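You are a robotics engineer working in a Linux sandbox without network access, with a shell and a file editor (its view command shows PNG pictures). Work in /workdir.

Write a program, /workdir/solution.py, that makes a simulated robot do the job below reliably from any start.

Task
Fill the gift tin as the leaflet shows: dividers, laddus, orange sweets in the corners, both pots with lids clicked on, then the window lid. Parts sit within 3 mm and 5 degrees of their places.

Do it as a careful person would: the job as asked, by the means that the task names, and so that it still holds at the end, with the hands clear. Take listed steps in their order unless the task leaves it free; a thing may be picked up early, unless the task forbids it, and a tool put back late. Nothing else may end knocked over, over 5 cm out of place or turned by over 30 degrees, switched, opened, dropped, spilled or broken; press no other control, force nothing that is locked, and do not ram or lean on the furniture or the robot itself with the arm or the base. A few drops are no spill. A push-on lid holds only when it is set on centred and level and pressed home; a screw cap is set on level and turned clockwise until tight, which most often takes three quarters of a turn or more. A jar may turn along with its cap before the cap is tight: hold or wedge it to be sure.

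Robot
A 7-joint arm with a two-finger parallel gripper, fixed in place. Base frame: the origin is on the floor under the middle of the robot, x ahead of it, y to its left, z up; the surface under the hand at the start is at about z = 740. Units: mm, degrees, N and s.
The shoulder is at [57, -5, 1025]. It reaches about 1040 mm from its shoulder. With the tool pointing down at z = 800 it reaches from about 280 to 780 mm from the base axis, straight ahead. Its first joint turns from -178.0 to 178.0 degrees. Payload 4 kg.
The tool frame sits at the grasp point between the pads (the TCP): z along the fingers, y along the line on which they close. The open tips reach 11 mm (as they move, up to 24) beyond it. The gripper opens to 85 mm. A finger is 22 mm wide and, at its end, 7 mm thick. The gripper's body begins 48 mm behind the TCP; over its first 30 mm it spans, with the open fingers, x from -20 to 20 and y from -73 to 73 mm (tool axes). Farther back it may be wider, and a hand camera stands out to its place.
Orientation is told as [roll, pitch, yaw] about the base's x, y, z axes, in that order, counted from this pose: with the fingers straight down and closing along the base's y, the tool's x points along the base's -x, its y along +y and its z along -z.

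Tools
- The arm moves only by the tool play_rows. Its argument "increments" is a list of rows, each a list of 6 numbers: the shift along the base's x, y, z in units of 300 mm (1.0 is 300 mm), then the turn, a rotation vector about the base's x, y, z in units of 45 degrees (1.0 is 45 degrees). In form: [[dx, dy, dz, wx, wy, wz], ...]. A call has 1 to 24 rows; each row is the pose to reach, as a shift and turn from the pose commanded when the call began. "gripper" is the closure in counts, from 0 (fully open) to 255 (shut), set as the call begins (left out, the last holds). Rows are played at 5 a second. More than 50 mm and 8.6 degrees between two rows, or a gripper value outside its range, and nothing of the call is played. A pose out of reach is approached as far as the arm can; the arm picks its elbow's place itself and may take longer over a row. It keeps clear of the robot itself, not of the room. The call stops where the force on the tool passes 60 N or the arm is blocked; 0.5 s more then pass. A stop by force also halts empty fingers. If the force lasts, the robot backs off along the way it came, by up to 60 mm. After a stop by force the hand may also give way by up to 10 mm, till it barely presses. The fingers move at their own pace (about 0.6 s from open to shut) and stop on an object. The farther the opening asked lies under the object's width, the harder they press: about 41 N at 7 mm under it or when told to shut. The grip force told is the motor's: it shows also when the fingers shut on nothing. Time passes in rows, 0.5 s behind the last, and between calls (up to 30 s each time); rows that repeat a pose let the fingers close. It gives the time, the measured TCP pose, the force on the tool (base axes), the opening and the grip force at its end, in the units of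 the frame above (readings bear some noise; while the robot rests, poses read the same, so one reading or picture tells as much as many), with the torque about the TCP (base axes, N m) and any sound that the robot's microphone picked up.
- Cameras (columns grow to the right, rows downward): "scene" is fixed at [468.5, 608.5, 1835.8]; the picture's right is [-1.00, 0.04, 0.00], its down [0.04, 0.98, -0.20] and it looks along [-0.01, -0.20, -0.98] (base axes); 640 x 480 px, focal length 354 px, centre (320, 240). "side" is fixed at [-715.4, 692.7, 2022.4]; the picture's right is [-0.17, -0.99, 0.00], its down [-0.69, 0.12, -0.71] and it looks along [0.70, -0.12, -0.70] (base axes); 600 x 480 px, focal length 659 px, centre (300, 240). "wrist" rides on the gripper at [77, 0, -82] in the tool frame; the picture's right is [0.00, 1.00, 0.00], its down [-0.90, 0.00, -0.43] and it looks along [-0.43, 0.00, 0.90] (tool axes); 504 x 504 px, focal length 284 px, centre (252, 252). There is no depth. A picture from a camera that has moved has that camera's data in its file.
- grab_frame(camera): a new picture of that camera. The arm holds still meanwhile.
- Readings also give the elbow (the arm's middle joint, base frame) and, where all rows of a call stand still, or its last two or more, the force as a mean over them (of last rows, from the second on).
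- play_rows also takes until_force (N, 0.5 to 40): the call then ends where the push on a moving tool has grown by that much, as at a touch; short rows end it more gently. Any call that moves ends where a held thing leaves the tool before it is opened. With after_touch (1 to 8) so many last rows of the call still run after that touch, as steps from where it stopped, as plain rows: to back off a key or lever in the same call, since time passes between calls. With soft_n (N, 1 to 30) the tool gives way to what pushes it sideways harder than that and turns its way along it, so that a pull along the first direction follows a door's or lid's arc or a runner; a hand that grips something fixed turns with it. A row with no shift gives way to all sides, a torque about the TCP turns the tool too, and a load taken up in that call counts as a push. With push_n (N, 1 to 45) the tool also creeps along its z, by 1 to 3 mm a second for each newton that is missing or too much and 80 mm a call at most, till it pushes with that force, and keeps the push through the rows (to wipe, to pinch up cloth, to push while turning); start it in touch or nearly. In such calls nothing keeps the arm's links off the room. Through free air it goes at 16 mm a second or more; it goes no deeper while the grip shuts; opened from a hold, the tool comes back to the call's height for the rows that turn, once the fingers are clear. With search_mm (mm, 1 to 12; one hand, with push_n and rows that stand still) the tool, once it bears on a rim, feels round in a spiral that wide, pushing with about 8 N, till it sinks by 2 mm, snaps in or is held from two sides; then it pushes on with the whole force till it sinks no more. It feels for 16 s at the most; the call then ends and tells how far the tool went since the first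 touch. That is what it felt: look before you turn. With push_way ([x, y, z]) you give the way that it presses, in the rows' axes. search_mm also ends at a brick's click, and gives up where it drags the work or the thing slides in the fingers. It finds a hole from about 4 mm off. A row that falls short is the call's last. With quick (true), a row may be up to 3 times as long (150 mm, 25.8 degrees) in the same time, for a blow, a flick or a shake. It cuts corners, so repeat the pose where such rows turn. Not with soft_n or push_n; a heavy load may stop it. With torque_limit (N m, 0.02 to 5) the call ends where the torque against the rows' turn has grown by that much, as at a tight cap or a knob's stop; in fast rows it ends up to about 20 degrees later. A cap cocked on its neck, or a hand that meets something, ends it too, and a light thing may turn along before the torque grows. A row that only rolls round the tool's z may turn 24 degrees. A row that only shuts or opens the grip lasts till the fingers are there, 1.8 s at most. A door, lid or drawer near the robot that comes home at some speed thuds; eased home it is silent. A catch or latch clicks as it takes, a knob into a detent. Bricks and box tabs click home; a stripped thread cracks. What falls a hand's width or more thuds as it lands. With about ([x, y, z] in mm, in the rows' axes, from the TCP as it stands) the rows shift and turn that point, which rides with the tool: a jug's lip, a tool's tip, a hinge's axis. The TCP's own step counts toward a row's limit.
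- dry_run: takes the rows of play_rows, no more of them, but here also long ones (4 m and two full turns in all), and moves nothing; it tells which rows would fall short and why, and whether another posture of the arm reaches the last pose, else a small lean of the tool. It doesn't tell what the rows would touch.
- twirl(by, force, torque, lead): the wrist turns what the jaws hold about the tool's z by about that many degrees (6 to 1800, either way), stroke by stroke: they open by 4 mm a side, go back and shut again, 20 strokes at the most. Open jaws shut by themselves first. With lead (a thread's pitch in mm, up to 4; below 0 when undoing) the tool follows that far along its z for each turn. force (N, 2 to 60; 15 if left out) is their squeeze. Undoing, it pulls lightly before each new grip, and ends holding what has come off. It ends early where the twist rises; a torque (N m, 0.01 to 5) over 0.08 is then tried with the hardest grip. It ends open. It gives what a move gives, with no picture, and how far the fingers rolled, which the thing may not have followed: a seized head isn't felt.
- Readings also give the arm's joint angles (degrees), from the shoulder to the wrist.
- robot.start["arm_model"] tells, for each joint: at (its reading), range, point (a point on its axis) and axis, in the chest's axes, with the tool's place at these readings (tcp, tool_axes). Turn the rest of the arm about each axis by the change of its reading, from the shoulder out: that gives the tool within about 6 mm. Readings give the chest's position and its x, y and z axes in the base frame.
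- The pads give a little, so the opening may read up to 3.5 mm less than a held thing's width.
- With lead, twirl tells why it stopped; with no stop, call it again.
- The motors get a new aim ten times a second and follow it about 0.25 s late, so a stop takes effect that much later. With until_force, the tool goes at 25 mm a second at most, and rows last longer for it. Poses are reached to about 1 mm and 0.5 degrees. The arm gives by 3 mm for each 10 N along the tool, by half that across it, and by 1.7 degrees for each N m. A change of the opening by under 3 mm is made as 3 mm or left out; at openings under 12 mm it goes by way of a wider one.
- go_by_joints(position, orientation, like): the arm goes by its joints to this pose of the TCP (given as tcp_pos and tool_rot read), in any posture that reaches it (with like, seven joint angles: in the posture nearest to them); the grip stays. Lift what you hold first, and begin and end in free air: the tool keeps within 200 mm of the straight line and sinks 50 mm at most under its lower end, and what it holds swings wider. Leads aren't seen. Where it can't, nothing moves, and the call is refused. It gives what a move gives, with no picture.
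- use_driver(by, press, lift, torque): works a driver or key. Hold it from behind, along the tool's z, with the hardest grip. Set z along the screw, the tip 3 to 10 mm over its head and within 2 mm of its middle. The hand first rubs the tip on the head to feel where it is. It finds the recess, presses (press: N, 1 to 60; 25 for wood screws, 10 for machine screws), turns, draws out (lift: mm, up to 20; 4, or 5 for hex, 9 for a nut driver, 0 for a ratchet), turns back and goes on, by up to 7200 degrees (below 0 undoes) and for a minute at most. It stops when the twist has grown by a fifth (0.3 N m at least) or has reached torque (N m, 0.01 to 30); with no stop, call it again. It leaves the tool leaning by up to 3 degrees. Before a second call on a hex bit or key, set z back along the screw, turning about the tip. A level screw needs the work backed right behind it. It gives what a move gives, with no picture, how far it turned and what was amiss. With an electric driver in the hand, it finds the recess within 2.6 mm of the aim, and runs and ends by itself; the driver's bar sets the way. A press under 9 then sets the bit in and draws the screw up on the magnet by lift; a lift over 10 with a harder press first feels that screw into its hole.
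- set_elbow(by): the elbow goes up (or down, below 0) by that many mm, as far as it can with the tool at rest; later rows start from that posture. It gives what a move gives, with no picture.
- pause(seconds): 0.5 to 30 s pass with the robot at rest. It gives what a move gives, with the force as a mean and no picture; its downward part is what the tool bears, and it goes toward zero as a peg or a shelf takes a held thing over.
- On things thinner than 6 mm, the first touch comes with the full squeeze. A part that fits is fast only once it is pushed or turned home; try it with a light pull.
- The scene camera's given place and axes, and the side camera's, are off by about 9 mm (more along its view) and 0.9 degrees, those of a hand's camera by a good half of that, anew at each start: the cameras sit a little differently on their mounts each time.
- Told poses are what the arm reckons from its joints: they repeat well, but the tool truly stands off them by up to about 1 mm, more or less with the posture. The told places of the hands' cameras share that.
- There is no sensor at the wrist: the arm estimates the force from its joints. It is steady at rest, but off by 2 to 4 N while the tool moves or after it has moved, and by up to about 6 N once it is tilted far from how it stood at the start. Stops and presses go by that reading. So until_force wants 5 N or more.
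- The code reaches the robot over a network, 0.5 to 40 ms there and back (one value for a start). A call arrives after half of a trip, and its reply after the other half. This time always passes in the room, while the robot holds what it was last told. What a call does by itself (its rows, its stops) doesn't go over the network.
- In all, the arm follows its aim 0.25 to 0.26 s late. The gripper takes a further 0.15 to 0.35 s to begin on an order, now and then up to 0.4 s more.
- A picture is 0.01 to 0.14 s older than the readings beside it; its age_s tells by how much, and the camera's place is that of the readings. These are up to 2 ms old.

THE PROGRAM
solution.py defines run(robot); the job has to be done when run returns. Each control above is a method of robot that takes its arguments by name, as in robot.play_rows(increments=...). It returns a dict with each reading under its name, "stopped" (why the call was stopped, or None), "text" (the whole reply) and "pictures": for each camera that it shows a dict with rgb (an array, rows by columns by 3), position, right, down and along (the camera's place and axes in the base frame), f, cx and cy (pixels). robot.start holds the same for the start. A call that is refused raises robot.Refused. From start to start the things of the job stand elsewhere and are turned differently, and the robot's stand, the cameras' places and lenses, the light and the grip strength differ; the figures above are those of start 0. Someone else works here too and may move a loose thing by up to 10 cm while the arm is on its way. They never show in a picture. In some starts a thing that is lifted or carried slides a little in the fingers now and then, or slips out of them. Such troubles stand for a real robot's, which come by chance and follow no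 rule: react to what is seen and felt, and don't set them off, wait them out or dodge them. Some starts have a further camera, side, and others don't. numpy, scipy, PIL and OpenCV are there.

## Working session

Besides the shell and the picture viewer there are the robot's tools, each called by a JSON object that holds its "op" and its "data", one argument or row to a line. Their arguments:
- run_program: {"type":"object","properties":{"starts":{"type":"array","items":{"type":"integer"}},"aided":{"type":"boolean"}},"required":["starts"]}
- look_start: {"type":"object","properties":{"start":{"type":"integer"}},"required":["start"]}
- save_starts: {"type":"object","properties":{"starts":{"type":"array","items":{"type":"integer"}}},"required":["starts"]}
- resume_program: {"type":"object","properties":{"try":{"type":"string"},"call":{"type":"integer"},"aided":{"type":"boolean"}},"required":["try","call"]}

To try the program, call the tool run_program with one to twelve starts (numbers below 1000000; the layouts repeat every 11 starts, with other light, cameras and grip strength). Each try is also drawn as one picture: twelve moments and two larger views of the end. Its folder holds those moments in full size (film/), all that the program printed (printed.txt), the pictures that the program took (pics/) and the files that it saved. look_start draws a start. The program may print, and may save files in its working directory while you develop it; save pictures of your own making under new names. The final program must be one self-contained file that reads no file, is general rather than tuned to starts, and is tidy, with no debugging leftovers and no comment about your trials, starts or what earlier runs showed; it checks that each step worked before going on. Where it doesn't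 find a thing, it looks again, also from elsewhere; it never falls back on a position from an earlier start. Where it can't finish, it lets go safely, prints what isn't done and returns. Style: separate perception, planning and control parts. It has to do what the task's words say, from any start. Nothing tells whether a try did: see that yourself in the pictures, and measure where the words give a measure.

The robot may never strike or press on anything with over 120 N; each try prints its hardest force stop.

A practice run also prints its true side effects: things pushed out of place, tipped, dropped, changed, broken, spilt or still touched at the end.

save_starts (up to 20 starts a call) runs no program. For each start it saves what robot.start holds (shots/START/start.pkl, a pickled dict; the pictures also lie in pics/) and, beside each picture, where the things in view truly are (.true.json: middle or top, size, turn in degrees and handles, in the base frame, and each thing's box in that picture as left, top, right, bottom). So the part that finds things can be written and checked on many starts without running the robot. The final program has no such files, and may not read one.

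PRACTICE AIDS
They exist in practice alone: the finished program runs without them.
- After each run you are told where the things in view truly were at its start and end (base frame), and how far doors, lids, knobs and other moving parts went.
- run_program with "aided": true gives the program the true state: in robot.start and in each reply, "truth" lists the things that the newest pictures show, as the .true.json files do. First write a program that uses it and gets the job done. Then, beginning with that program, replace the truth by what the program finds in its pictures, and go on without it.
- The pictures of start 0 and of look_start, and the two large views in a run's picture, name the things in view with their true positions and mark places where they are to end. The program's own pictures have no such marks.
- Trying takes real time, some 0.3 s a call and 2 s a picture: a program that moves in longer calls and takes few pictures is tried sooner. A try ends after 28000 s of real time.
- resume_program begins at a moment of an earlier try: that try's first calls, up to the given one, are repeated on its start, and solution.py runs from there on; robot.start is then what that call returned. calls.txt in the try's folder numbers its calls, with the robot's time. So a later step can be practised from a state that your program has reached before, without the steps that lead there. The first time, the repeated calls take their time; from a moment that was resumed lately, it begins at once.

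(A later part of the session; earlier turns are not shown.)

```bash
cd /workdir; cat src/50_bench*; cat src/24_measuring*
```

```text
# ----------------------------------------------------------------------------------------------
# The job: getting about, looking, and keeping track of the parts
# ----------------------------------------------------------------------------------------------

@dataclass(eq=False)
class Part:
    """A part, where it was last seen, and the number of its place once it sits there."""

    kind: Kind
    pose: np.ndarray
    place: int = None
    clicked: bool = False
    tumbled: bool = False
    put_off: int = 0


class Bench:
    """What is known about the things on the table, and the hand's ways among them."""

    def __init__(self, robot):
        self.arm = Arm(robot)
        self.eyes = Eyes(robot, self.arm)
        self.reach = Reach(robot.start)
        self.table, self.tray_yaw = TABLE_HEIGHT, 0.0
        self.fixtures, self.parts, self.missed_at = {}, [], []
        self.tin_in_doubt = False
        self.load = np.zeros((0, 3))

    @property
    def tin(self):
        return self.fixtures[TIN]

    def loose(self, kind):
        return [part for part in self.parts if part.kind is kind and part.place is None]

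    def lacks(self, kind):
        return sum(part.kind is kind for part in self.parts) < len(PLACES[kind])

    def known(self):
        return [(part.kind, part.pose) for part in self.parts]

    def forget(self, part):
        self.parts.remove(part)
        self.missed_at.append(part.pose)

    def obstacles(self, near, but=()):
        things = list(self.fixtures.items()) + [(p.kind, p.pose) for p in self.parts if p not in but]
        return [obstacle for kind, pose in things if kind is LEAFLET or apart(pose, near) < 300
                for obstacle in obstacles_of(kind, pose)]

    # Getting about

    def clears_leaflet(self, tool, margin=20):
        if LEAFLET not in self.fixtures:
            return True
        points = apply(tool, np.vstack([hand_points(self.arm.asked_gap), self.load]))
        return intrusion(points, obstacles_of(LEAFLET, self.fixtures[LEAFLET]), margin) == 0

    def lifted(self, tool):
        """The pose, raised if need be till the hand and its load pass over everything."""
        lowest = apply(tool, np.vstack([finger_points(0), hand_points(OPEN_GAP), self.load]))[:, 2].min()
        top = max([self.table + CARRY_HEIGHT] + [part.pose[2, 3] + part.kind.height + 10 for part in self.parts])
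        return raised(tool, max(0.0, top - lowest))

    def rise(self):
        arm = self.arm
        if self.lifted(arm.aim)[2, 3] > arm.aim[2, 3] + 6:
            arm.move([raised(arm.aim, 6), self.lifted(arm.aim)], 15)

    def travel(self, goal, gap=None):
        """Goes up, across and down to the goal; the opening changes once the hand is up."""
        arm, above = self.arm, self.lifted(goal)
        if arm.wound_up and not len(self.load):
            self.unwind()
        self.rise()
        route = self.reach.route(arm.aim, above, arm.joints[6], self.clears_leaflet)
        if goal[2, 3] < above[2, 3] - 1:
            route += [moved(above, offset(above, goal) * share) for share in (0.3, 0.6, 0.85, 1)]
        arm.move(route, 20 if len(self.load) else 45, gap)

    def look(self, target, distance, twist=0.0, least_lean=10):
        """A picture from the hand camera, with the fingers open, of what stands at a pose."""
        middle = raised(target, 20)[:3, 3]
        tool = view_pose(self.reach, self.eyes.mount, middle, distance, self.reach.polar(middle)[1] + twist,
                         lambda pose: self.clears_leaflet(pose, 35), least_lean)
        if tool is None:
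            raise Mishap("no view point is within reach")
        self.travel(self.lifted(tool), OPEN_GAP)
        return self.without_leaflet(self.eyes.wrist())

    def without_leaflet(self, view):
        """The view less the leaflet, on which the parts are printed."""
        if LEAFLET in self.fixtures:
            view.hide(apply(self.fixtures[LEAFLET], LEAFLET_FACE))
        return view

    def parking(self, bearing, twist=0.0):
        return frame(self.reach.point(330, bearing, self.table + 300), hand_rotation(bearing + twist))

    def park(self, bearing=0.0):
        """Draws the hand in, out of the fixed cameras' way."""
        self.travel(self.parking(bearing), OPEN_GAP)

    def unwind(self):
        """Draws the empty hand in, and straightens the arm by way of a pose in which the wrist is stretched out."""
        arm, bearing = self.arm, self.reach.polar(self.arm.aim[:3, 3])[1]
        with suppress(Mishap):
            self.rise()
            arm.move([self.parking(bearing, self.reach.twist(arm.aim))])
        if arm.pose[2, 3] > self.table + 180:
            arm.swing(frame(self.reach.point(600, bearing, self.table + 400), hand_rotation(bearing, 70)), 0)
            arm.swing(self.parking(bearing), 70)

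    # Finding

    def overviews(self):
        """Pictures from the fixed cameras, with the hand parked here and there."""
        for bearing in (0, -40, 35):
            self.park(bearing)
            for name in self.eyes.fixed_cameras:
                yield self.without_leaflet(self.eyes.fixed(name))

    def survey(self):
        """Finds the tin and the leaflet, calibrates the hand camera and counts the parts."""
        for view in self.overviews():
            found = {kind: spot(kind, view, self.reach.shoulder, 1200, self.table) for kind in (TIN, LEAFLET)}
            self.fixtures.update({kind: poses[0] for kind, poses in found.items() if poses})
            if len(self.fixtures) == len(found) and self.calibrate():
                break
        else:
            raise DeadEnd("the tin or the leaflet wasn't found")
        self.without_leaflet(view)
        for kind in PLACES:
            for hint in self.hints(kind, view):
                if self.lacks(kind):
                    self.parts += [Part(*found) for found in self.scan(kind, hint)[1]]
        on_tray = [part for part in self.parts if part.kind in (POT,) + SWEETS]
        if len(on_tray) > 3:
            rows = row_direction([part.pose for part in on_tray])
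            self.tray_yaw = yaw_of(self.tin) + wrap(rows - yaw_of(self.tin), 180)
        for part in self.parts:
            if part.kind.is_round:
                part.pose = level(*part.pose[:3, 3], self.tray_yaw)

    def calibrate(self):
        """Measures the hand camera's true place together with the tin; tells whether that worked."""
        views = [self.look(self.tin, 230, twist, lean) for twist, lean in ((0, 12), (-90, 8), (90, 8))]
        self.eyes.mount_error = mount_from_gripper(views[0]).x
        for view in views:
            view.camera = view.tool @ self.eyes.mount
        for rough in spot(TIN, views[0], self.tin[:3, 3], 200, self.table)[:1]:
            rough, _ = refine(tin_outline, views[:1], rough, (9, 9, 1, FIXED, FIXED, 3), (8, 4, 2),
                              [span(8, 1), span(8, 1), [0], [0], [0], span(3, 1)])
            self.eyes.mount_error, tin, fit = mount_and_tin(views, self.eyes.mount_error, rough)
            if fit.share > 0.7:
                self.fixtures[TIN], self.table = tin, tin[2, 3]
                return True
        return False

    def measure_tin(self, view):
        """Updates the tin's pose from a close view."""
        tin, fit = refine(rim_outline, [view], self.tin, (1, 1, FIXED, FIXED, FIXED, 0.4), (6, 3, 2))
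        if fit.visible > 20 and (fit.share < 0.3 or fit.share < 0.7 and perched_tin(view, self.tin) is not None):
            self.tin_in_doubt = True
            raise Mishap("the tin isn't where it was")
        if fit.share > 0.5:
            self.fixtures[TIN] = level(*tin[:2, 3], self.tin[2, 3], yaw_of(tin))

    def shove_tin(self, perched):
        poses = plan_shove(self.reach, perched, self.tin, self.obstacles(self.tin))
        if poses is None:
            raise DeadEnd("the tin can't be brought back into its frame")
        start, end = poses
        self.travel(start, 0)
        self.arm.feel(end, 8)
        self.arm.move([start], 5)

    def find_tin(self):
        """Looks for the tin again; what sits in it has gone along."""
        for _ in range(6):
            view = self.look(self.tin, 260)
            if (perched := perched_tin(view, self.tin)) is None:
                break
            self.shove_tin(perched)
        tin = find_box(TIN, view, self.tin[:3, 3], 200, self.table)
        if tin is None:
            raise Mishap("the tin wasn't found")
        tin = level(*tin[:3, 3], yaw_of(self.tin) + wrap(yaw_of(tin) - yaw_of(self.tin), 180))
        for part in self.parts:
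            if lies_in(self.tin, part.pose):
                part.pose = tin @ inverse(self.tin) @ part.pose
        self.fixtures[TIN], self.tin_in_doubt = tin, False

    def hints(self, kind, view):
        """Places at which a fixed camera shows something like an upright part of this kind."""
        for pose in spot(RACK if kind in DIVIDERS else kind, view, self.reach.shoulder, 1100, self.table, 0.4):
            if not any(part.kind.is_round and apart(part.pose, pose) < 30 for part in self.parts):
                yield pose

    def strays(self, kind, view, middle, reach):
        return spot_strays(kind, view, middle, reach, self.table, self.known())

    def scan(self, kind, target):
        """Looks round a place. Gives the view, and the upright parts in it that weren't known."""
        try:
            view = self.look(target, 230 if kind in DIVIDERS else 280)
        except Mishap as mishap:
            print(f"Can't look there: {mishap}.")
            return None, []
        found = []
        if kind is not WINDOW_LID and lies_in(self.tin, target):
            self.measure_tin(view)
        if kind in DIVIDERS:
            rack = find_box(RACK, view, target[:3, 3], 200, self.table)
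            if rack is not None:
                self.fixtures[RACK] = rack
                found += find_dividers(view, rack)
        if kind is WINDOW_LID:
            found.append((kind, find_box(kind, view, target[:3, 3], 200, self.table)))
        if not kind.is_round:
            found += [(kind, confirm(kind, view, self.tin @ place, SEATED[kind])) for place in PLACES[kind]]
        return view, self.update(found + self.round_parts(view, target, 180))

    def round_parts(self, view, middle, reach):
        return [(kind, level(*pose[:3, 3], self.tray_yaw)) for kind in ROUND_KINDS
                for pose in find_round(kind, view, middle[:3, 3], reach, self.table, self.tin)]

    def update(self, found):
        """Updates the loose parts that are among these kinds and poses; gives back the rest."""
        new = []
        for kind, pose in (entry for entry in found if entry[1] is not None):
            same = [part for part in self.parts if part.kind is kind and apart(part.pose, pose) < 20]
            if same and same[0].place is None and not same[0].tumbled:
                same[0].pose = pose
            if not same and not any(other is kind and apart(pose, at) < 20 for other, at in new):
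                new.append((kind, pose))
        return new

    def examine(self, kind, rough):
        """Looks from three sides at what may be a stray part, and enters it if it is one."""
        distance = 175 if kind.is_round else 210 if kind in DIVIDERS else 280
        middle = level(*middle_of(kind, rough)[:2], self.table)
        outward = turn("z", self.reach.polar(middle[:3, 3])[1])
        try:
            views = [self.look(shifted(middle, outward @ aside), distance, least_lean=16)
                     for aside in ((-32, 68, 0), (52, 0, 0), (-32, -68, 0))]
        except Mishap as mishap:
            print(f"Can't look there: {mishap}.")
            return
        pose = measure_stray(kind, views, rough, self.known(), self.table)
        if pose is not None:
            self.parts.append(Part(kind, pose, tumbled=tilt_of(pose) > 0.1))

    def search(self, kind, target):
        """Looks round a place for parts that have been moved or have fallen."""
        view, new = self.scan(kind, target)
        if view is None:
            return
        for other, pose in new:
            self.examine(other, pose)
        for pose in self.strays(kind, view, target[:3, 3], 180):
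            if self.lacks(kind):
                self.examine(kind, pose)

    def places_to_search(self, kind):
        """What the fixed cameras hint at, then the whole table."""
        for view in self.overviews():
            yield from itertools.islice(self.hints(kind, view), 3)
            yield from self.strays(kind, view, self.reach.shoulder, 1100)
        top, bearing = self.eyes.fixed(), self.reach.polar(self.tin[:3, 3])[1]
        for radius, aside in itertools.product((620, 860, 400), (0, 22, 44, 66, -22, -44, -66)):
            point = self.reach.point(radius, bearing + aside, self.table)
            if top.shows(top.project(point), top.clear):
                yield frame(point)

    def find(self, kind):
        """The loose parts of this kind, after a search for any that has gone astray."""
        if self.tin_in_doubt:
            self.find_tin()
        for target in self.missed_at:
            self.search(kind, target)
        targets, self.missed_at = itertools.chain(self.missed_at, self.places_to_search(kind)), []
        while self.lacks(kind) and (target := next(targets, None)) is not None:
            self.search(kind, target)
        if not self.loose(kind):
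            raise DeadEnd(f"no {kind.name} was found")
        return self.loose(kind)

    def bare_rest(self, kind, grip):
        """A pose on a bare patch of the table in which to set down what this grip takes."""
        spare = np.vstack([circle(radius, 0, 8) for radius in ((30, 60, 90) if kind.is_round else [30])])
        rests = table_rests(self.reach, kind, grip, self.table)
        for view in self.overviews():
            for rest in rests:
                ground = apply(rest, hull_of(kind)[::9, None]) * (1, 1, 0) + UP * self.table + spare
                if (view.sample(view.mask("table"), view.project(ground)).mean() > 0.99
                        and rise_to_clear(grip.tool_at(rest), [OPEN_GAP], self.obstacles(rest), 15) == 0):
                    return rest
        raise Mishap("there is no room to set it down")
# ----------------------------------------------------------------------------------------------
# Perception: measuring. A spread tells how far a pose may be off, along and about its own axes.
# ----------------------------------------------------------------------------------------------

FIXED = 0.01


def sightings_of(outline, views, rough, inside=None):
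    return [Sighting(view, outline, lambda x, near=inverse(view.camera) @ rough: near @ nudge(x), view.clear, inside)
            for view in views]


def refine(outline, views, rough, spread, reaches=(6, 3, 2), search=None, inside=None):
    """The pose near a rough one that the pictures show, and the fit that backs it."""
    sightings = sightings_of(outline, views, rough, inside)
    x = np.zeros(6) if search is None else search_edges(sightings[-1], np.zeros(6), search)
    fit = fit_edges(sightings, x, np.array(spread, float), reaches)
    return rough @ nudge(fit.x), fit


def gripper_sighting(view):
    return Sighting(view, gripper_outline, lambda x: inverse(CAMERA_MOUNT @ nudge(x[:6])))


def mount_from_gripper(view):
    """How the hand camera sits off its mount, from a picture of the open gripper."""
    sighting = gripper_sighting(view)
    x = search_edges(sighting, np.zeros(6), [span(16, 2), span(16, 2), span(18, 3), [0], [0], [0]])
    return fit_edges([sighting], x, np.array([20, 20, 20, 0.5, 0.5, 0.5]))


def mount_and_tin(views, mount_error, tin):
    """The camera's error and the tin's pose, fitted together to pictures from several sides."""
    def tin_at(x):
        return tin @ level(*x[6:])

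    def tin_in_camera(view, x):
        return inverse(view.tool @ CAMERA_MOUNT @ nudge(x[:6])) @ tin_at(x)

    sightings = [gripper_sighting(view) for view in views]
    sightings += [Sighting(view, tin_outline, partial(tin_in_camera, view), view.clear) for view in views]
    fit = fit_edges(sightings, np.r_[mount_error, np.zeros(4)], np.array([3, 3, 3, 1, 1, 1, 5, 5, 5, 3]), (5, 3, 2))
    return fit.x[:6], tin_at(fit.x), fit


def perched_tin(view, seat):
    """The tin's pose if it has been lifted from its seat onto the edge of its frame, else None."""
    tin, fit = refine(rim_outline, [view], seat, (5, 5, 3, 2, 2, 2), (9, 5, 3, 2))
    return tin if fit.hits > 80 and fit.share > 0.7 and tin[2, 3] > seat[2, 3] + 2 else None


def closed_tin(view, tin, dividers):
    """The tin's pose from the dividers that show through the window, given as kinds and places."""
    def in_camera(place, x):
        return inverse(view.camera) @ tin @ nudge(x) @ place

    sightings = [Sighting(view, kind.outline, partial(in_camera, place), view.clear) for kind, place in dividers]
    return tin @ nudge(fit_edges(sightings, np.zeros(6), np.array([2, 2, FIXED, FIXED, FIXED, 0.5]), (5, 3, 2)).x)


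def colour_share(view, colour, points):
    """The share of these points, of those in plain sight, that has this colour."""
    pixels = view.project(points)
    pixels = pixels[view.shows(pixels, view.clear)]
    return float(view.sample(view.mask(colour), pixels[None]).mean()) if len(pixels) else 0.0


SWATCHES = {
    LONG_DIVIDER: np.linspace((-90, 0, DIVIDER_HEIGHT), (90, 0, DIVIDER_HEIGHT), 40),
    SHORT_DIVIDER: np.linspace((-70, 0, DIVIDER_HEIGHT), (70, 0, DIVIDER_HEIGHT), 40),
    POT: circle(9, 30), POT_LID: circle(14, 8.6), LADDU: circle(15, 29), ORANGE: circle(15, 30),
    WINDOW_LID: rectangle((99, 73), LID_HEIGHT, 0 * UP)[:, :3],
}


def standing(kind, rise=FIXED):
    """The spread of an upright part whose height may be off by rise."""
    return 5 + rise, 5 + rise, rise, FIXED, FIXED, FIXED if kind.is_round else 2


# How a part may be off in its place: a divider's ends are guided, but it may not be quite down.
SEATED = {WINDOW_LID: (5, 5, 5, 2, 2, 2), **dict.fromkeys(DIVIDERS, (1, FIXED, 6, FIXED, 3, FIXED)),
          **dict.fromkeys(ROUND_KINDS, standing(POT))}


def confirm(kind, view, rough, spread=None, reaches=(7, 3, 2), least=0.45):
    """The pose of a part that shows near a rough pose, or None."""
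    found, best = None, 0.8
    for inside in (None, kind.colour) if kind in SWEETS else (None,):
        pose, fit = refine(kind.outline, [view], rough, spread or standing(kind), reaches, inside=inside)
        coloured = colour_share(view, kind.colour, apply(pose, SWATCHES[kind]))
        if fit.hits >= 18 and fit.share > least and coloured > 0.15 and fit.share + coloured > best:
            found, best = pose, fit.share + coloured
    return found


def along_sight(view, kind, pose, foot):
    """The pose, moved along the line of sight till its foot is at that height."""
    middle = view.project(raised(pose, kind.shows_at)[None, :3, 3])
    return level(*view.on_plane(middle, foot + kind.shows_at)[0, :2], foot, yaw_of(pose))


def find_round(kind, view, middle, reach, table, tin):
    """Poses of the round parts of a kind that stand within reach of a place."""
    poses = []
    for rough in spot(kind, view, middle, reach, table + TRAY_FLOOR):
        pose = confirm(kind, view, rough, standing(kind, 15), (9, 5, 3, 2))
        if pose is None:
            continue
        if lies_in(tin, pose):
            foot = tin[2, 3] + TIN_FLOOR
        elif colour_share(view, "table", apply(pose, circle(36, 0))) > 0.3:
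            foot = table
        else:
            foot = table + TRAY_FLOOR
        if abs(pose[2, 3] - foot) < 12:
            poses.append(confirm(kind, view, along_sight(view, kind, pose, foot), reaches=(3, 2), least=0.6))
    return [pose for pose in poses if pose is not None]


def find_box(kind, view, middle, reach, table):
    """The pose of the tin, the rack or the window lid within reach of a place, or None."""
    for rough in spot(kind, view, middle, reach, table, 0.35)[:2]:
        pose, fit = refine(kind.outline, [view], rough, (9, 9, FIXED, FIXED, FIXED, 3), (8, 4, 2),
                           [span(6, 1.5), span(6, 1.5), [0], [0], [0], span(3, 1)])
        if fit.hits > 40 and fit.share > 0.6:
            return pose
    return None


def find_dividers(view, rack):
    """The kinds and poses of the dividers that stand in the rack."""
    found = []
    for slot in (rack @ level(0, y, RACK_FLOOR) for y in RACK_SLOTS):
        shares = [colour_share(view, kind.colour, apply(slot, SWATCHES[kind])) for kind in DIVIDERS]
        if max(shares) > 0.25:
            found.append((DIVIDERS[int(np.argmax(shares))], slot))
    return found


def row_direction(poses):
    """The direction of the long rows of things that stand in a grid."""
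    places = np.array([pose[0, 3] + 1j * pose[1, 3] for pose in poses])
    steps = (places[:, None] - places).ravel()
    steps = steps[(np.abs(steps) > 45) & (np.abs(steps) < 80)]
    angle = np.angle(np.sum(steps ** 4)) / 4
    laid = places * np.exp(-1j * angle)
    return np.degrees(angle) + (0 if laid.real.std() > laid.imag.std() else 90)


class Eyes:
    """The cameras, with their colour balance and the hand camera's true place."""

    def __init__(self, robot, arm):
        self.robot, self.arm = robot, arm
        self.mount_error = np.zeros(6)
        self.gains = {}
        self.fixed_cameras = [name for name in ("scene", "side") if name in robot.start["pictures"]]

    def _grab(self, name):
        picture = self.robot.grab_frame(camera=name)["pictures"][name]
        gains = colour_gains(picture["rgb"])
        self.gains[name] = self.gains.get(name, np.ones(3)) if gains is None else gains
        return picture

    def fixed(self, name="scene"):
        picture = self._grab(name)
        axes = np.c_[picture["right"], picture["down"], picture["along"]]
        return View(picture, frame(picture["position"], axes), self.gains[name])

    def wrist(self):
        self.arm.rest()
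        picture = self._grab("wrist")
        return View(picture, self.arm.pose @ self.mount, self.gains["wrist"], self.arm.pose, self.arm.gap)

    @property
    def mount(self):
        return CAMERA_MOUNT @ nudge(self.mount_error)
```

```bash
cd /workdir; cat src/25_strays*; cat src/10_geometry*; cat dev/go.py dev/resume.py dev/debug.py dev/drop.py; cat dev/build.sh dev/sub.py
```

```text
# ----------------------------------------------------------------------------------------------
# Perception: parts that have fallen and may lie any way round. Their coloured surfaces are laid
# over several pictures, in many poses, and the pose that covers its colours best is kept.
# ----------------------------------------------------------------------------------------------

@dataclass
class Skin:
    """Patches of one colour on a part: their middles, and their normals scaled by their areas."""

    colour: str
    points: np.ndarray
    normals: np.ndarray
    reward: float = 1.0  # less for a colour that other things have too


def round_skin(colour, profile, reward=1.0, step=4.0):
    """A surface of revolution; its list of (radius, height) runs from the bottom up."""
    points, normals = [], []
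    for start, end in itertools.pairwise(np.array(profile, float)):
        rings = int(np.linalg.norm(end - start) / step) + 1
        wider, higher = (end - start) / rings
        for radius, height in start + np.outer(np.arange(rings) + 0.5, (wider, higher)):
            count = int(2 * np.pi * radius / step) + 3
            points.append(circle(radius, height, count))
            normals.append(circle(higher, -wider, count) * 2 * np.pi * radius / count)
    return Skin(colour, np.vstack(points), np.vstack(normals), reward)


def box_skin(colour, half, height, steps, hole=(0, 0)):
    """The faces of a box, less a hole that runs through its top and bottom."""
    size = np.array([2 * half[0], 2 * half[1], height])
    counts = np.ceil(size / steps)
    ticks = [((np.arange(n) + 0.5) / n - 0.5) * length for n, length in zip(counts, size)]
    points, normals = [], []
    for axis, sign in itertools.product(range(3), (1, -1)):
        face = box_corners(*[[sign * size[i] / 2] if i == axis else ticks[i] for i in range(3)])
        face = face[np.any(np.abs(face[:, :2]) >= hole, axis=1)]
        points.append(face + UP * height / 2)
        normals.append(np.tile(sign * np.eye(3)[axis] * np.prod(np.delete(size / counts, axis)), (len(face), 1)))
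    return Skin(colour, np.vstack(points), np.vstack(normals))


CUP = [(0, 0), (14, 0), (18.8, 12.6)]
SKINS = {
    LONG_DIVIDER: [box_skin("grey or beige", LONG_DIVIDER.half, DIVIDER_HEIGHT, (9, 1.5, 3))],
    SHORT_DIVIDER: [box_skin("green", SHORT_DIVIDER.half, DIVIDER_HEIGHT, (7, 1.5, 3))],
    POT: [round_skin("powder", [(16.5, 31), (0, 31)]), round_skin("grey", [(0, 0), (20, 0), (20, 23), (18, 32)], 0.5)],
    POT_LID: [round_skin("green", [(0, 0), (20.8, 0), (20.8, 8.6), (0, 8.6)], step=3)],
    LADDU: [round_skin("cream", [(17.4, 12.6), (18.3, 18.4), (17.2, 24.7), (14, 30.2), (9.2, 34.2)]),
            round_skin("cocoa", CUP, 0.6), round_skin("warm", [(9.2, 34.2), (5, 37), (0, 38)])],
    ORANGE: [round_skin("orange", [(18, 12.6), (18, 28.1), (13, 33)]),
             round_skin("grey", CUP, 0.6), round_skin("warm", [(13, 33), (0, 35)])],
    WINDOW_LID: [box_skin("red", LID_HALF, LID_HEIGHT, (12, 12, 9), WINDOW_HALF)],
}
BODIES = {
    **{kind: box_corners(*np.outer(kind.half, (-1, 1)), (0, DIVIDER_HEIGHT)) for kind in DIVIDERS},
    POT: lathe([(20, 0), (20, 23), (18.3, 32)])[::2],
    POT_LID: POT_LID_BODY[::2],
    LADDU: lathe([(14, 0), (18.8, 12.6), (18.3, 18.4), (17.2, 24.7), (14, 30.2), (9.2, 34.2), (4, 37)])[::2],
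    ORANGE: lathe([(14, 0), (18.8, 12.6), (18, 28.1), (13, 33)])[::2],
    WINDOW_LID: box_corners(*np.outer(LID_HALF, (-1, 1)), (0, LID_HEIGHT)),
}
STRAY_SPREADS = {WINDOW_LID: (8, 8, 12, 5, 5, 3), **dict.fromkeys(DIVIDERS, (14, 7, 12, 90, 6, 4)),
                 **dict.fromkeys(ROUND_KINDS, (8, 8, 12, 90, 90, 0))}
EDGE_STEP = 0.25
NOTCHES = {LONG_DIVIDER: box_corners((-CELL_PITCH, 0, CELL_PITCH), [0], (13, 15, 17)),
           SHORT_DIVIDER: box_corners((-CELL_PITCH / 2, CELL_PITCH / 2), [0], (3, 5, 7))}


def middle_of(kind, pose):
    return apply(pose, UP * (LID_HEIGHT if kind is WINDOW_LID else kind.height) / 2)


def hull_of(kind):
    return np.vstack([skin.points for skin in SKINS[kind]])


def colour_signs(view, kind, known):
    """For each colour of a kind: above 0 where the view has it, -1 where not, 0 on known things that have it."""
    signs = {}
    for skin in SKINS[kind]:
        solids = [apply(pose, own.points) for other, pose in known for own in SKINS[other] if own.colour == skin.colour]
        explained = cv2.dilate(view.cover(solids), np.ones((5, 5), np.uint8))
        signs[skin.colour] = ((1 + skin.reward) * view.mask(skin.colour) - 1) * view.clear * (1 - explained)
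    return signs


def spot_strays(kind, view, middle, reach, table, known):
    """Rough poses, the best first, at which the view has colours of this kind that nothing known explains."""
    masks = {colour: np.float32(signs > 0) for colour, signs in list(colour_signs(view, kind, known).items())[:2]}
    if kind in DIVIDERS:
        length = kind.half[0]
        patterns = [[(colour, 1, box(length - 5, 5)), (colour, -1, between(box(length, 14), box(length, 24)))]
                    for colour in masks]
    else:
        patterns = [round_pattern(colour, 12, 24) for colour in masks] if kind.is_round else [PATTERNS[kind][:3]]
    return [pose for pattern in patterns
            for pose in spot(kind, view, middle, reach, table, 0.4 if kind.is_round else 0.2, pattern, masks)[:3]]


def edge_field(view, signs):
    """The edges by the right colours, as (cos, sin) of twice their direction; sharp ones have length 1."""
    coloured = cv2.dilate(np.uint8(np.max(list(signs.values()), axis=0) > 0), np.ones((7, 7), np.uint8))
    smooth = cv2.GaussianBlur(np.sqrt(view.rgb), (0, 0), 0.8)
    x, y = (cv2.Sobel(smooth, -1, *order, scale=1 / 8) for order in ((1, 0), (0, 1)))
    weight = view.clear * coloured / ((x * x + y * y).sum(2) + EDGE_STEP ** 2)
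    return np.dstack([(x * x - y * y).sum(2) * weight, 2 * (x * y).sum(2) * weight])


def in_camera(kind, view, points, rotations, middles):
    """A part's points as a camera has them, for each of many poses."""
    to_camera = inverse(view.camera)
    turned = np.float32(np.swapaxes(to_camera[:3, :3] @ rotations, 1, 2))
    about_middle = np.float32(points - middle_of(kind, np.eye(4)))
    return about_middle @ turned + np.float32(apply(to_camera, middles))[:, None], turned


def cover_scores(kind, view, signs, rotations, middles):
    """For each pose, the part's area in sight that has the right colour, less the area that hasn't."""
    scores = 0
    for skin in SKINS[kind]:
        points, turned = in_camera(kind, view, skin.points, rotations, middles)
        toward = -np.einsum("gni,gni->gn", np.float32(skin.normals) @ turned, points)
        areas = np.maximum(toward, 0) / np.maximum(np.sqrt(np.einsum("gni,gni->gn", points, points)), 1)
        scores = scores + (areas * view.sample(signs[skin.colour], view.pixels(points))).sum(1)
    return scores / sum(np.linalg.norm(skin.normals, axis=1).sum() / 4 for skin in SKINS[kind])


def outline_scores(kind, view, field, rotations, middles):
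    """For each pose, the share of the part's outline that runs along edges of the picture."""
    pixels = np.float32(view.pixels(in_camera(kind, view, BODIES[kind], rotations, middles)[0]))
    ways, steps = (20, 2) if kind.is_round else (10, 14)
    outermost = np.argmax(np.float32(circle(1, 0, ways)[:, :2]) @ np.swapaxes(pixels, 1, 2), axis=2)
    corners = np.take_along_axis(pixels, outermost[..., None], axis=1)
    sides = np.roll(corners, -1, axis=1) - corners
    along = corners[:, :, None] + sides[:, :, None] * np.float32((np.arange(steps) + 0.5) / steps)[:, None]
    found = view.sample(field, along.reshape(len(pixels), -1, 2)).reshape(along.shape).mean(2)
    x, y = sides[..., 0], sides[..., 1]
    lengths = np.hypot(x, y) + 1e-3
    return (((y * y - x * x) * found[..., 0] - 2 * x * y * found[..., 1]) / lengths).sum(1) / lengths.sum(1)


def score_of(scores, kind, views, pictures, pose):
    """One of the two scores above for a single pose, as a mean over the views."""
    return np.mean([scores(kind, view, own, pose[None, :3, :3], middle_of(kind, pose)[None])
                    for view, own in zip(views, pictures)])


def fit_skin(kind, views, signs, fields, rough, chance, count=1200, keep=60):
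    """A pose near a rough one in which a part of this kind covers its colours and edges well."""
    axes, best = turn("z", bearing_of(rough[:3, 0])), np.zeros((1, 6))
    for narrowing in np.minimum(0.76 ** np.arange(-1, 15), 1):
        parent, one, other = best[chance.integers(len(best), size=(3, count))]
        guesses = parent + chance.random((count, 1)) * (one - other)
        guesses = np.vstack([best, guesses + chance.normal(size=(count, 6)) * STRAY_SPREADS[kind] * narrowing])
        rotations = axes @ turn("xyz", guesses[:, 3:])
        middles = middle_of(kind, rough) + guesses[:, :3] @ axes.T
        scores, blur = 0, partial(cv2.GaussianBlur, ksize=(0, 0), sigmaX=0.7 + 3 * narrowing)
        growth = np.ones((1 + 2 * int(4.5 * narrowing),) * 2, np.uint8)
        for view, own, field in zip(views, signs, fields):
            lenient = {colour: blur(cv2.dilate(sign, growth)) for colour, sign in own.items()}
            scores = (scores + cover_scores(kind, view, lenient, rotations, middles)
                      + outline_scores(kind, view, blur(field), rotations, middles))
        order = np.argsort(-scores)
        best = guesses[order[:keep]]
    return frame(middles[order[0]], rotations[order[0]]) @ frame(-middle_of(kind, np.eye(4)))


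def turned_over(kind, pose):
    return pose @ frame(UP * kind.height, turn("x", 180))


def mouth_score(view, lid):
    """Above 0 if a pot lid's open side shows where this pose has it, below 0 if its top shows there."""
    turned_to_eye = unit(lid[:3, 3] - view.camera[:3, 3]) @ lid[:3, 2]
    _, fit = refine(lambda eye: ring(18.3, 0, DARKER), [view], lid, (0.7, 0.7) + (FIXED,) * 4, (2, 2))
    return max(turned_to_eye - 0.25, 0) * (fit.share - 0.6)


def lid_way_up(views, pose, expected):
    return max(pose, turned_over(POT_LID, pose),
               key=lambda lid: sum(mouth_score(view, lid) for view in views) + 0.12 * lid[:3, 2] @ expected[:3, 2])


def divider_way_up(kind, views, pose):
    """Tells the two long edges of a divider apart by its notches."""
    guesses = [way @ level(along, 0, 0) for way in (pose, turned_over(kind, pose)) for along in span(4, 0.5)]
    colour = SKINS[kind][0].colour
    return min(guesses, key=lambda guess: sum(colour_share(view, colour, apply(guess, NOTCHES[kind])) for view in views)
               + 0.02 * np.linalg.norm(middle_of(kind, guess) - middle_of(kind, pose)))


def measure_stray(kind, views, rough, known, table):
    """The pose of a part near a rough one, exactly level if it stands upright; None if it doesn't show."""
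    signs = [colour_signs(view, kind, known) for view in views]
    fields = [edge_field(view, own) for view, own in zip(views, signs)]
    cover_of = partial(score_of, cover_scores, kind, views)
    outline_of = partial(score_of, outline_scores, kind, views, fields)
    pose = max((fit_skin(kind, views, signs, fields, rough, np.random.default_rng(seed)) for seed in range(2)),
               key=lambda guess: cover_of(signs, guess) + outline_of(guess))
    cover, in_sight = cover_of(signs, pose), cover_of([dict.fromkeys(signs[0], view.clear) for view in views], pose)
    if cover <= 0.2 * in_sight or outline_of(pose) < 0.62:
        return None
    if kind in DIVIDERS + (POT_LID,) and pose[2, 2] < 0:
        pose = turned_over(kind, pose)
    upright = level(*middle_of(kind, pose) - middle_of(kind, np.eye(4)), bearing_of(pose[:3, 0]))
    upright, fit = refine(kind.outline, views, upright, standing(kind, 3), (7, 3, 2))
    as_good = kind.is_round and upright[2, 3] < table + 12 and cover_of(signs, upright) > 0.87 * cover
    if fit.share > 0.55 and (tilt_of(pose) < 16 or as_good):
        floors = table + np.array([0, TRAY_FLOOR, TIN_FLOOR])
        foot = next(iter(floors[np.abs(floors - upright[2, 3]) < 2]), upright[2, 3])
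        pose = level(*upright[:2, 3], foot if kind.is_round else upright[2, 3], yaw_of(upright))
    if kind is POT_LID:
        return lid_way_up(views, pose, rough)
    return divider_way_up(kind, views, pose) if kind in DIVIDERS and tilt_of(pose) > 45 else pose
# ----------------------------------------------------------------------------------------------
# Geometry
# ----------------------------------------------------------------------------------------------

X_AXIS, Y_AXIS, UP = np.eye(3)
TOOL_DOWN = np.diag([-1.0, 1.0, -1.0])


def turn(axis, degrees):
    return Rotation.from_euler(axis, degrees, degrees=True).as_matrix()


def frame(position=(0, 0, 0), rotation=None):
    """A 4 x 4 pose."""
    pose = np.eye(4)
    pose[:3, 3] = position
    if rotation is not None:
        pose[:3, :3] = rotation
    return pose


def level(x, y, z, yaw=0.0):
    """The pose of a thing that stands upright."""
    return frame((x, y, z), turn("z", yaw))


def nudge(vector):
    """A pose from a shift (mm) and a rotation vector (degrees)."""
    return frame(vector[:3], Rotation.from_rotvec(vector[3:6], degrees=True).as_matrix())


def inverse(pose):
    return frame(-pose[:3, :3].T @ pose[:3, 3], pose[:3, :3].T)


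def apply(pose, points):
    return np.asarray(points, float) @ pose[:3, :3].T + pose[:3, 3]


def shifted(pose, by):
    return frame(pose[:3, 3] + by, pose[:3, :3])


def raised(pose, height):
    return shifted(pose, UP * height)


def offset(start, goal):
    """Shift and rotation vector, in base axes, that lead from one pose to another."""
    spin = Rotation.from_matrix(goal[:3, :3] @ start[:3, :3].T).as_rotvec(degrees=True)
    return np.r_[goal[:3, 3] - start[:3, 3], spin]


def moved(pose, way):
    """The pose after a shift and a turn, both in base axes."""
    return frame(pose[:3, 3] + way[:3], nudge(way)[:3, :3] @ pose[:3, :3])


def wrap(angle, period=360.0):
    return (angle + period / 2) % period - period / 2


def bearing_of(vector):
    return np.degrees(np.arctan2(vector[1], vector[0]))


def yaw_of(pose):
    """Heading of a thing or of the tool, read from its y axis."""
    return wrap(bearing_of(pose[:3, 1]) - 90)


def tilt_of(pose):
    return np.degrees(np.arccos(np.clip(pose[2, 2], -1, 1)))


def apart(a, b):
    """Horizontal distance of two poses."""
    return np.linalg.norm(a[:2, 3] - b[:2, 3])


def unit(vectors):
    vectors = np.asarray(vectors, float)
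    return vectors / np.maximum(np.linalg.norm(vectors, axis=-1, keepdims=True), 1e-9)


def box_corners(xs, ys, zs):
    return np.array(list(itertools.product(xs, ys, zs)), float)


# practice overlay: go on from the state named in dev/go.txt ("run/state_N.pk steps")
def run(robot):
    robot=_Rob(robot); path,steps,*sb=open('/workdir/dev/go.txt').read().split()
    b=_restore(robot,'/workdir/runs/'+path); p=Packer(b); p.setbacks=int(sb[0]) if sb else 0; left=[int(steps)]; f0=Packer.fill_place
    def f(s,k):
        left[0]-=1
        if left[0]<0: raise DeadEnd('end of test')
        f0(s,k)
    Packer.fill_place=f
    try: p.pack(); print('The tin is filled')
    except DeadEnd as e: print(f'Giving up {e}')
    finally: _pk.dump(_OVER, open('over.pk', 'wb'))
# practice overlay: go on from a saved bench state (RESUME = path of a state file)
def _restore(robot, path):
    st = _pk.load(open(path, 'rb')); kinds = {k.name: k for k in (TIN, RACK, LEAFLET, *PLACES)}
    first = _pk.load(open('/workdir/shots/0/start.pkl', 'rb'))
    robot.start = {**first, **robot.start, 'pictures': {'scene': 0}, 'stopped': None}; _LAST[0] = robot.start
    b = Bench(robot); b.table, b.tray_yaw, b.eyes.mount_error = st['table'], st['tray_yaw'], st['mount']
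    b.fixtures = {kinds[k]: v for k, v in st['fixtures'].items()}; b.arm.aim, b.arm.asked_gap = b.arm.aim if st['aim'] is None else st['aim'], st['gap']
    b.parts = [Part(kinds[p[0]], *p[1:]) for p in st['parts']]; b.missed_at = st.get('missed', [])
    return b
# ---- practice-only tracing ----
import pickle as _pk, os as _os, time as _time, builtins as _bi
np.set_printoptions(precision=2, suppress=True, linewidth=200)
_TRUTH = [None]; _N = [0]; _CALLS = [0]; _LAST = [None]
_LOG = open('log.txt', 'w')
def log(*a): _bi.print(*a, file=_LOG, flush=True)
def print(*a):
    if a[0][:3] in ('Giv', 'The'): _bi.print(f'#{_CALLS[0]} v{_N[0]}', *[str(x)[:110] for x in a])
    log(f'!! #{_CALLS[0]} v{_N[0]}', *a)
def _f(v, d=1): return '[' + ' '.join(f'{x + 0:.{d}f}' for x in np.round(v, d)) + ']'
_play0 = Arm._play
def _play(self, poses, **o):
    _play0(self, poses, **o)
    extra = [l for l in _LAST[0]['text'].split('\n') if l.split(':')[0] not in ('time','tcp_pos','tool_rot','contact_force','torque','finger_gap','gripper_force','joint angles','elbow','chest position','chest axes','mean force',"joints allow a turn about the tool's z of")]
    log(f'   #{_CALLS[0]} n={len(poses)}', *[f'{k[:5]}={v}' for k, v in o.items() if k != 'push_way'], f'z={self.pose[2,3]:.1f} e' + _f(offset(poses[-1], self.pose)), 'F' + _f(self.force, 0), f'gap {self.gap}/{self.asked_gap:.0f} g{_LAST[0]["gripper_force"]:.0f}', 'q' + _f(self.joints, 0), (self.stopped or '').replace('the force on the tool changed by as much as was asked', 'touch').split(';')[0], *[e for e in extra if e != self.stopped])
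Arm._play = _play
class _Rob:
    def __init__(s, r): s.r = r; s.start = r.start; s.Refused = r.Refused
    def __getattr__(s, n):
        f = getattr(s.r, n)
        def g(**k):
            _CALLS[0] += 1; o = f(**k)
            if 'tcp_pos' in o: _LAST[0] = o
            if n == 'grab_frame': _TRUTH[0] = o.get('truth')
            if n == 'pause' and 'heard' in o['text']: log('   pause', o['text'].split('heard')[1])
            return o
        return g
_wrist0, _fixed0 = Eyes.wrist, Eyes.fixed
def _keep(v, name):
    _N[0] += 1; v.n = _N[0]; log(f'   picture {v.n} {name} call#{_CALLS[0]} by', *[f.name for f in __import__('traceback').extract_stack()[-5:-2]])
    _pk.dump(dict(rgb=np.uint8(np.clip(v.rgb, 0, 255)), f=v.focal, cx=v.centre[0]+.5, cy=v.centre[1]+.5, camera=v.camera, tool=v.tool, gap=v.gap, truth=_TRUTH[0]), open(f'v{v.n:03d}.pkl', 'wb'))
    return v
Eyes.wrist = lambda s: _keep(_wrist0(s), 'wrist')
Eyes.fixed = lambda s, name='scene': _keep(_fixed0(s, name), name)
_refine0 = refine
_OVER = {}; _QUIET = [0]; _FIT = [None]
def refine(outline, views, rough, spread, *a, **k):
    pose, fit = _refine0(outline, views, rough, spread, *a, **k)
    kind = next((q for q in (TIN, RACK, *PLACES) if q.outline is outline), None); name = kind.name if kind else 'rim'
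    v = views[-1]
    col = colour_share(v, kind.colour, apply(pose, SWATCHES[kind])) if kind in SWATCHES else 0
    log(f'   {"." if _QUIET[0] else ""}fit {name} v{v.n} x' + _f(fit.x), f'{fit.hits}/{fit.visible} c{col:.2f} at', _f(pose[:3, 3]), f'{yaw_of(pose):.1f}')
    _OVER.setdefault(v.n, []).append((sightings_of(outline, [v], pose)[0].edges(np.zeros(6))[1], rough, pose, name, _QUIET[0], fit.hits, fit.visible, col))
    return pose, fit
_find_round0 = find_round
def find_round(*a):
    _QUIET[0] = 1
    try: return _find_round0(*a)
    finally: _QUIET[0] = 0
def _trace(cls, name, before=None, after=None):
    f0 = getattr(cls, name)
    def f(s, *a, **k):
        if before: before(s, *a)
        r = f0(s, *a, **k)
        if after: after(s, r, *a)
        return r
    setattr(cls, name, f)
_trace(Packer, 'fill_place', lambda s, k: log('=====', k.name, s.open_places(k)[0], f't={_LAST[0]["time"]:.0f}'))
_trace(Packer, 'take', lambda s, part, t: log(f'  take {part.kind.name} cost {t.cost:.1f} at', _f(middle_of(part.kind, part.pose)), f'tilt {tilt_of(part.pose):.0f} lean {lean_of(t.tool):.0f} roll {roll_of(t.tool):.0f} twist {s.bench.reach.twist(t.tool):.0f} rise {t.rise:.1f} gap {t.handling.approach:.0f} spin {t.spin} stretch {s.bench.reach.stretch(t.tool):.0f} in hand', _f(middle_of(part.kind, inverse(t.tool) @ part.pose))))
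_trace(Packer, 'set_down', lambda s, rest: log('  set_down', _f(rest[:3, 3]), f'tilt {tilt_of(rest):.0f} lean {lean_of(s.goal_for(rest)):.0f} twist {s.bench.reach.twist(s.goal_for(rest)):.0f}'))
_trace(Packer, 'rescue', lambda s, part, n: log('  rescue', part.kind.name, part.put_off))
_trace(Bench, 'search', lambda s, k, t: log('  search', k.name, _f(t[:3, 3], 0)))
_ms0 = measure_stray
def measure_stray(kind, views, rough, known, table):
    r = _ms0(kind, views, rough, known, table); r = None if r is None else (r, tilt_of(r) > .1); _pk.dump(dict(kind=kind.name, views=[v.n for v in views], rough=rough, known=[(k.name, p) for k, p in known], result=r), open(f'stray_{views[0].n:03d}.pk', 'wb'))
    if r is None: log(f'  examine {kind.name} v{views[0].n} at', _f(rough[:3, 3], 0), 'none'); return r
    m = middle_of(kind, r[0]); log(f'  examine {kind.name} v{views[0].n}', _f(m), f'tilt {tilt_of(r[0]):.0f} x {bearing_of(r[0][:3, 0]):.0f} up {bearing_of(r[0][:3, 2]):.0f} tumbled {r[1]} TRUTH', _truth_near(m))
    for v in views: _OVER.setdefault(v.n, []).append((v.project(apply(r[0], hull_of(kind)[::2])),))
    return r[0]
for _n in ('seat', 'lower', 'cap'):
    _trace(Packer, _n, None, lambda s, r, place, _n=_n: log(f'  {_n} {r}', _f(offset(s.goal_for(place), s.arm.pose))))
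_trace(Bench, 'survey', None, lambda s, r: (log('mount', _f(s.eyes.mount_error, 2), 'tin', _f(s.tin[:3, 3]), f'{yaw_of(s.tin):.1f}'), [log('  part', p.kind.name, _f(p.pose[:3, 3]), f'{yaw_of(p.pose):.0f}') for p in s.parts]))
_trace(Bench, 'unwind', lambda s: log('  unwind', _f(s.arm.joints, 0)), lambda s, r: log('  unwound', _f(s.arm.joints, 0), _f(s.arm.pose[:3, 3], 0), _LAST[0]['stopped']))
_trace(Bench, 'forget', lambda s, p: log('  forget', p.kind.name, _f(p.pose[:3, 3])))
def _truth_near(p):
    ts = [t for t in (_TRUTH[0] or []) if 'centre' in t]
    if not ts: return ''
    t = min(ts, key=lambda t: np.linalg.norm(np.array(t['centre']) - p))
    return f"{t['name']} {t['centre']} d{_f(np.array(t['centre']) - p)} yaw {t.get('yaw')} tilt {t.get('tilt')}"
def _held_truth(s, view):
    e = view.tool @ s.held; log('   TRUTH held', _truth_near(apply(e, [0, 0, {WINDOW_LID: 27}.get(s.part.kind, s.part.kind.height / 2)])))
_trace(Packer, 'measure_held', _held_truth)
def _placed_truth(s, part, number, view, *tol):
    e = s.place_pose(part.kind, number); log('   TRUTH placed', _truth_near(apply(e, [0, 0, {WINDOW_LID: 27}.get(part.kind, part.kind.height / 2)])))
_trace(Packer, 'sits', _placed_truth, lambda s, r, part, number, *a: log(f'  sits {r} {part.kind.name} {number}', _f(offset(s.place_pose(part.kind, number), part.pose))))
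_trace(Packer, 'centre', lambda s, part, place: log('  centre', part.kind.name))
def _save(s, k):
    b = s.bench; names = lambda k: k.name
    _pk.dump(dict(parts=[(p.kind.name, p.pose, p.place, p.clicked, p.tumbled, p.put_off) for p in b.parts], missed=b.missed_at, fixtures={k.name: v for k, v in b.fixtures.items()}, table=b.table, tray_yaw=b.tray_yaw, mount=b.eyes.mount_error, aim=b.arm.aim, gap=b.arm.asked_gap), open(f'state_{_CALLS[0]}.pk', 'wb'))
_trace(Packer, 'fill_place', _save)
_run0 = run
def run(robot):
    try: _run0(_Rob(robot))
    finally: _pk.dump(_OVER, open('over.pk', 'wb'))
_trace(Bench, 'shove_tin', lambda s, p: log('  shove', _f(offset(s.tin, p))))
# practice overlay: drops parts on purpose at random moments of the carry
import random as _rnd
_CHANCE = {LONG_DIVIDER: .4, SHORT_DIVIDER: .35, POT: .3, POT_LID: .3, LADDU: .25, ORANGE: .3, WINDOW_LID: .8}
_ARMED = [None]; _R = [None]
_take1 = Packer.take
def _take(s, part, grip):
    _take1(s, part, grip)
    if _R[0] is None: _R[0] = _rnd.Random(int(s.bench.tin[0, 3] * 1000))
    fresh = not getattr(s, '_dropped', False); s._dropped = False
    if _R[0].random() < _CHANCE[part.kind] * (1 if fresh else .1): _ARMED[0] = [_R[0].choice([2, 3, 4, _R[0].randint(5, 26), _R[0].randint(5, 26), _R[0].randint(5, 26)]), s]
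Packer.take = _take
_play1 = Arm._play
def _play2(self, poses, **o):
    a = _ARMED[0]
    if a is None or a[1].held is None: _ARMED[0] = None; return _play1(self, poses, **o)
    if not o and len(poses) < a[0]:
        a[0] -= len(poses); _play1(self, poses)
        if self.stopped: _ARMED[0] = None
        return
    _ARMED[0] = None; a[1]._dropped = True
    if not o: _play1(self, poses[:a[0]])
    self.asked_gap = a[1].grip.handling.width + 16
    _play1(self, [self.aim] * 3)
    log('  DROP', a[1].part.kind.name, _f(self.pose[:3, 3], 0)); raise Mishap('test drop')
Arm._play = _play2
#!/bin/bash
# build.sh [extra files...]: solution.py = src/* + extras
cd /workdir
python - "$@" <<'P'
import glob,sys
parts=[open(f).read().rstrip('\n') for f in sorted(glob.glob('src/*.py'))+sys.argv[1:]]
text=parts[0]+'\n\n'+'\n\n\n'.join(parts[1:])+'\n'
open('solution.py','w').write(text); compile(text,'solution.py','exec')
P
def sub(f,a,b,n=1):
    import glob
    f=glob.glob(f'/workdir/src/{f}*')[0] if f[0].isdigit() else f
    t=open(f).read(); assert t.count(a)>=1,(f,a); assert n==0 or t.count(a)==n,(f,a,t.count(a)); open(f,'w').write(t.replace(a,b))
```

```bash
cd /workdir; ls runs | tail -30; ls runs/040_start8090 | head -20; cat runs/040_start8090/printed.txt; ls runs/041* runs/042* runs/043* runs/044* | grep -v "^v[0-9]" | head -80
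```

```text
037_start69
037_start70
037_start71
038_start70
039_start72
039_start73
039_start74
039_start75
039_start76
039_start77
039_start78
039_start79
039_start80
039_start81
039_start82
040_start10092
040_start1083
040_start11093
040_start2084
040_start3085
040_start4086
040_start5087
040_start6088
040_start7089
040_start8090
040_start9091
041_start8090
042_start8090
043_start8090
044_start8090
calls.txt
film
film.png
pics
printed.txt
solution.py
state_351.pk
Pot lid: stopped in row 9: the held thing left the tool; the commanded pose is now the measured one.
Laddu: it has left the fingers.
Laddu: it sits off its place.
Laddu: it sits off its place.
Laddu: it won't go into its place.
Laddu: it won't go into its place.
Laddu: it won't go into its place.
Laddu: it won't go into its place.
Laddu: it won't go into its place.
Laddu: it won't go into its place.
Orange sweet: stopped in row 5: the held thing left the tool; the commanded pose is now the measured one.
Window lid: no laddu shows in its place.
The tin is filled and closed.
runs/041_start8090:
calls.txt
film
film.png
log.txt
over.pk
pics
printed.txt
solution.py
state_108.pk
state_133.pk
state_158.pk
state_175.pk
state_192.pk
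state_219.pk
state_249.pk
state_267.pk
state_284.pk
state_302.pk
state_31.pk
state_320.pk
state_337.pk
state_354.pk
state_371.pk
state_388.pk
state_414.pk
state_431.pk
state_56.pk
state_82.pk

runs/042_start8090:
calls.txt
film
film.png
log.txt
over.pk
pics
printed.txt
solution.py
state_0.pk
state_39.pk
state_56.pk
stray_002.pk

runs/043_start8090:
calls.txt
film
film.png
log.txt
over.pk
pics
printed.txt
solution.py
state_0.pk
stray_002.pk
stray_006.pk

runs/044_start8090:
calls.txt
film
film.png
pics
printed.txt
solution.py
```

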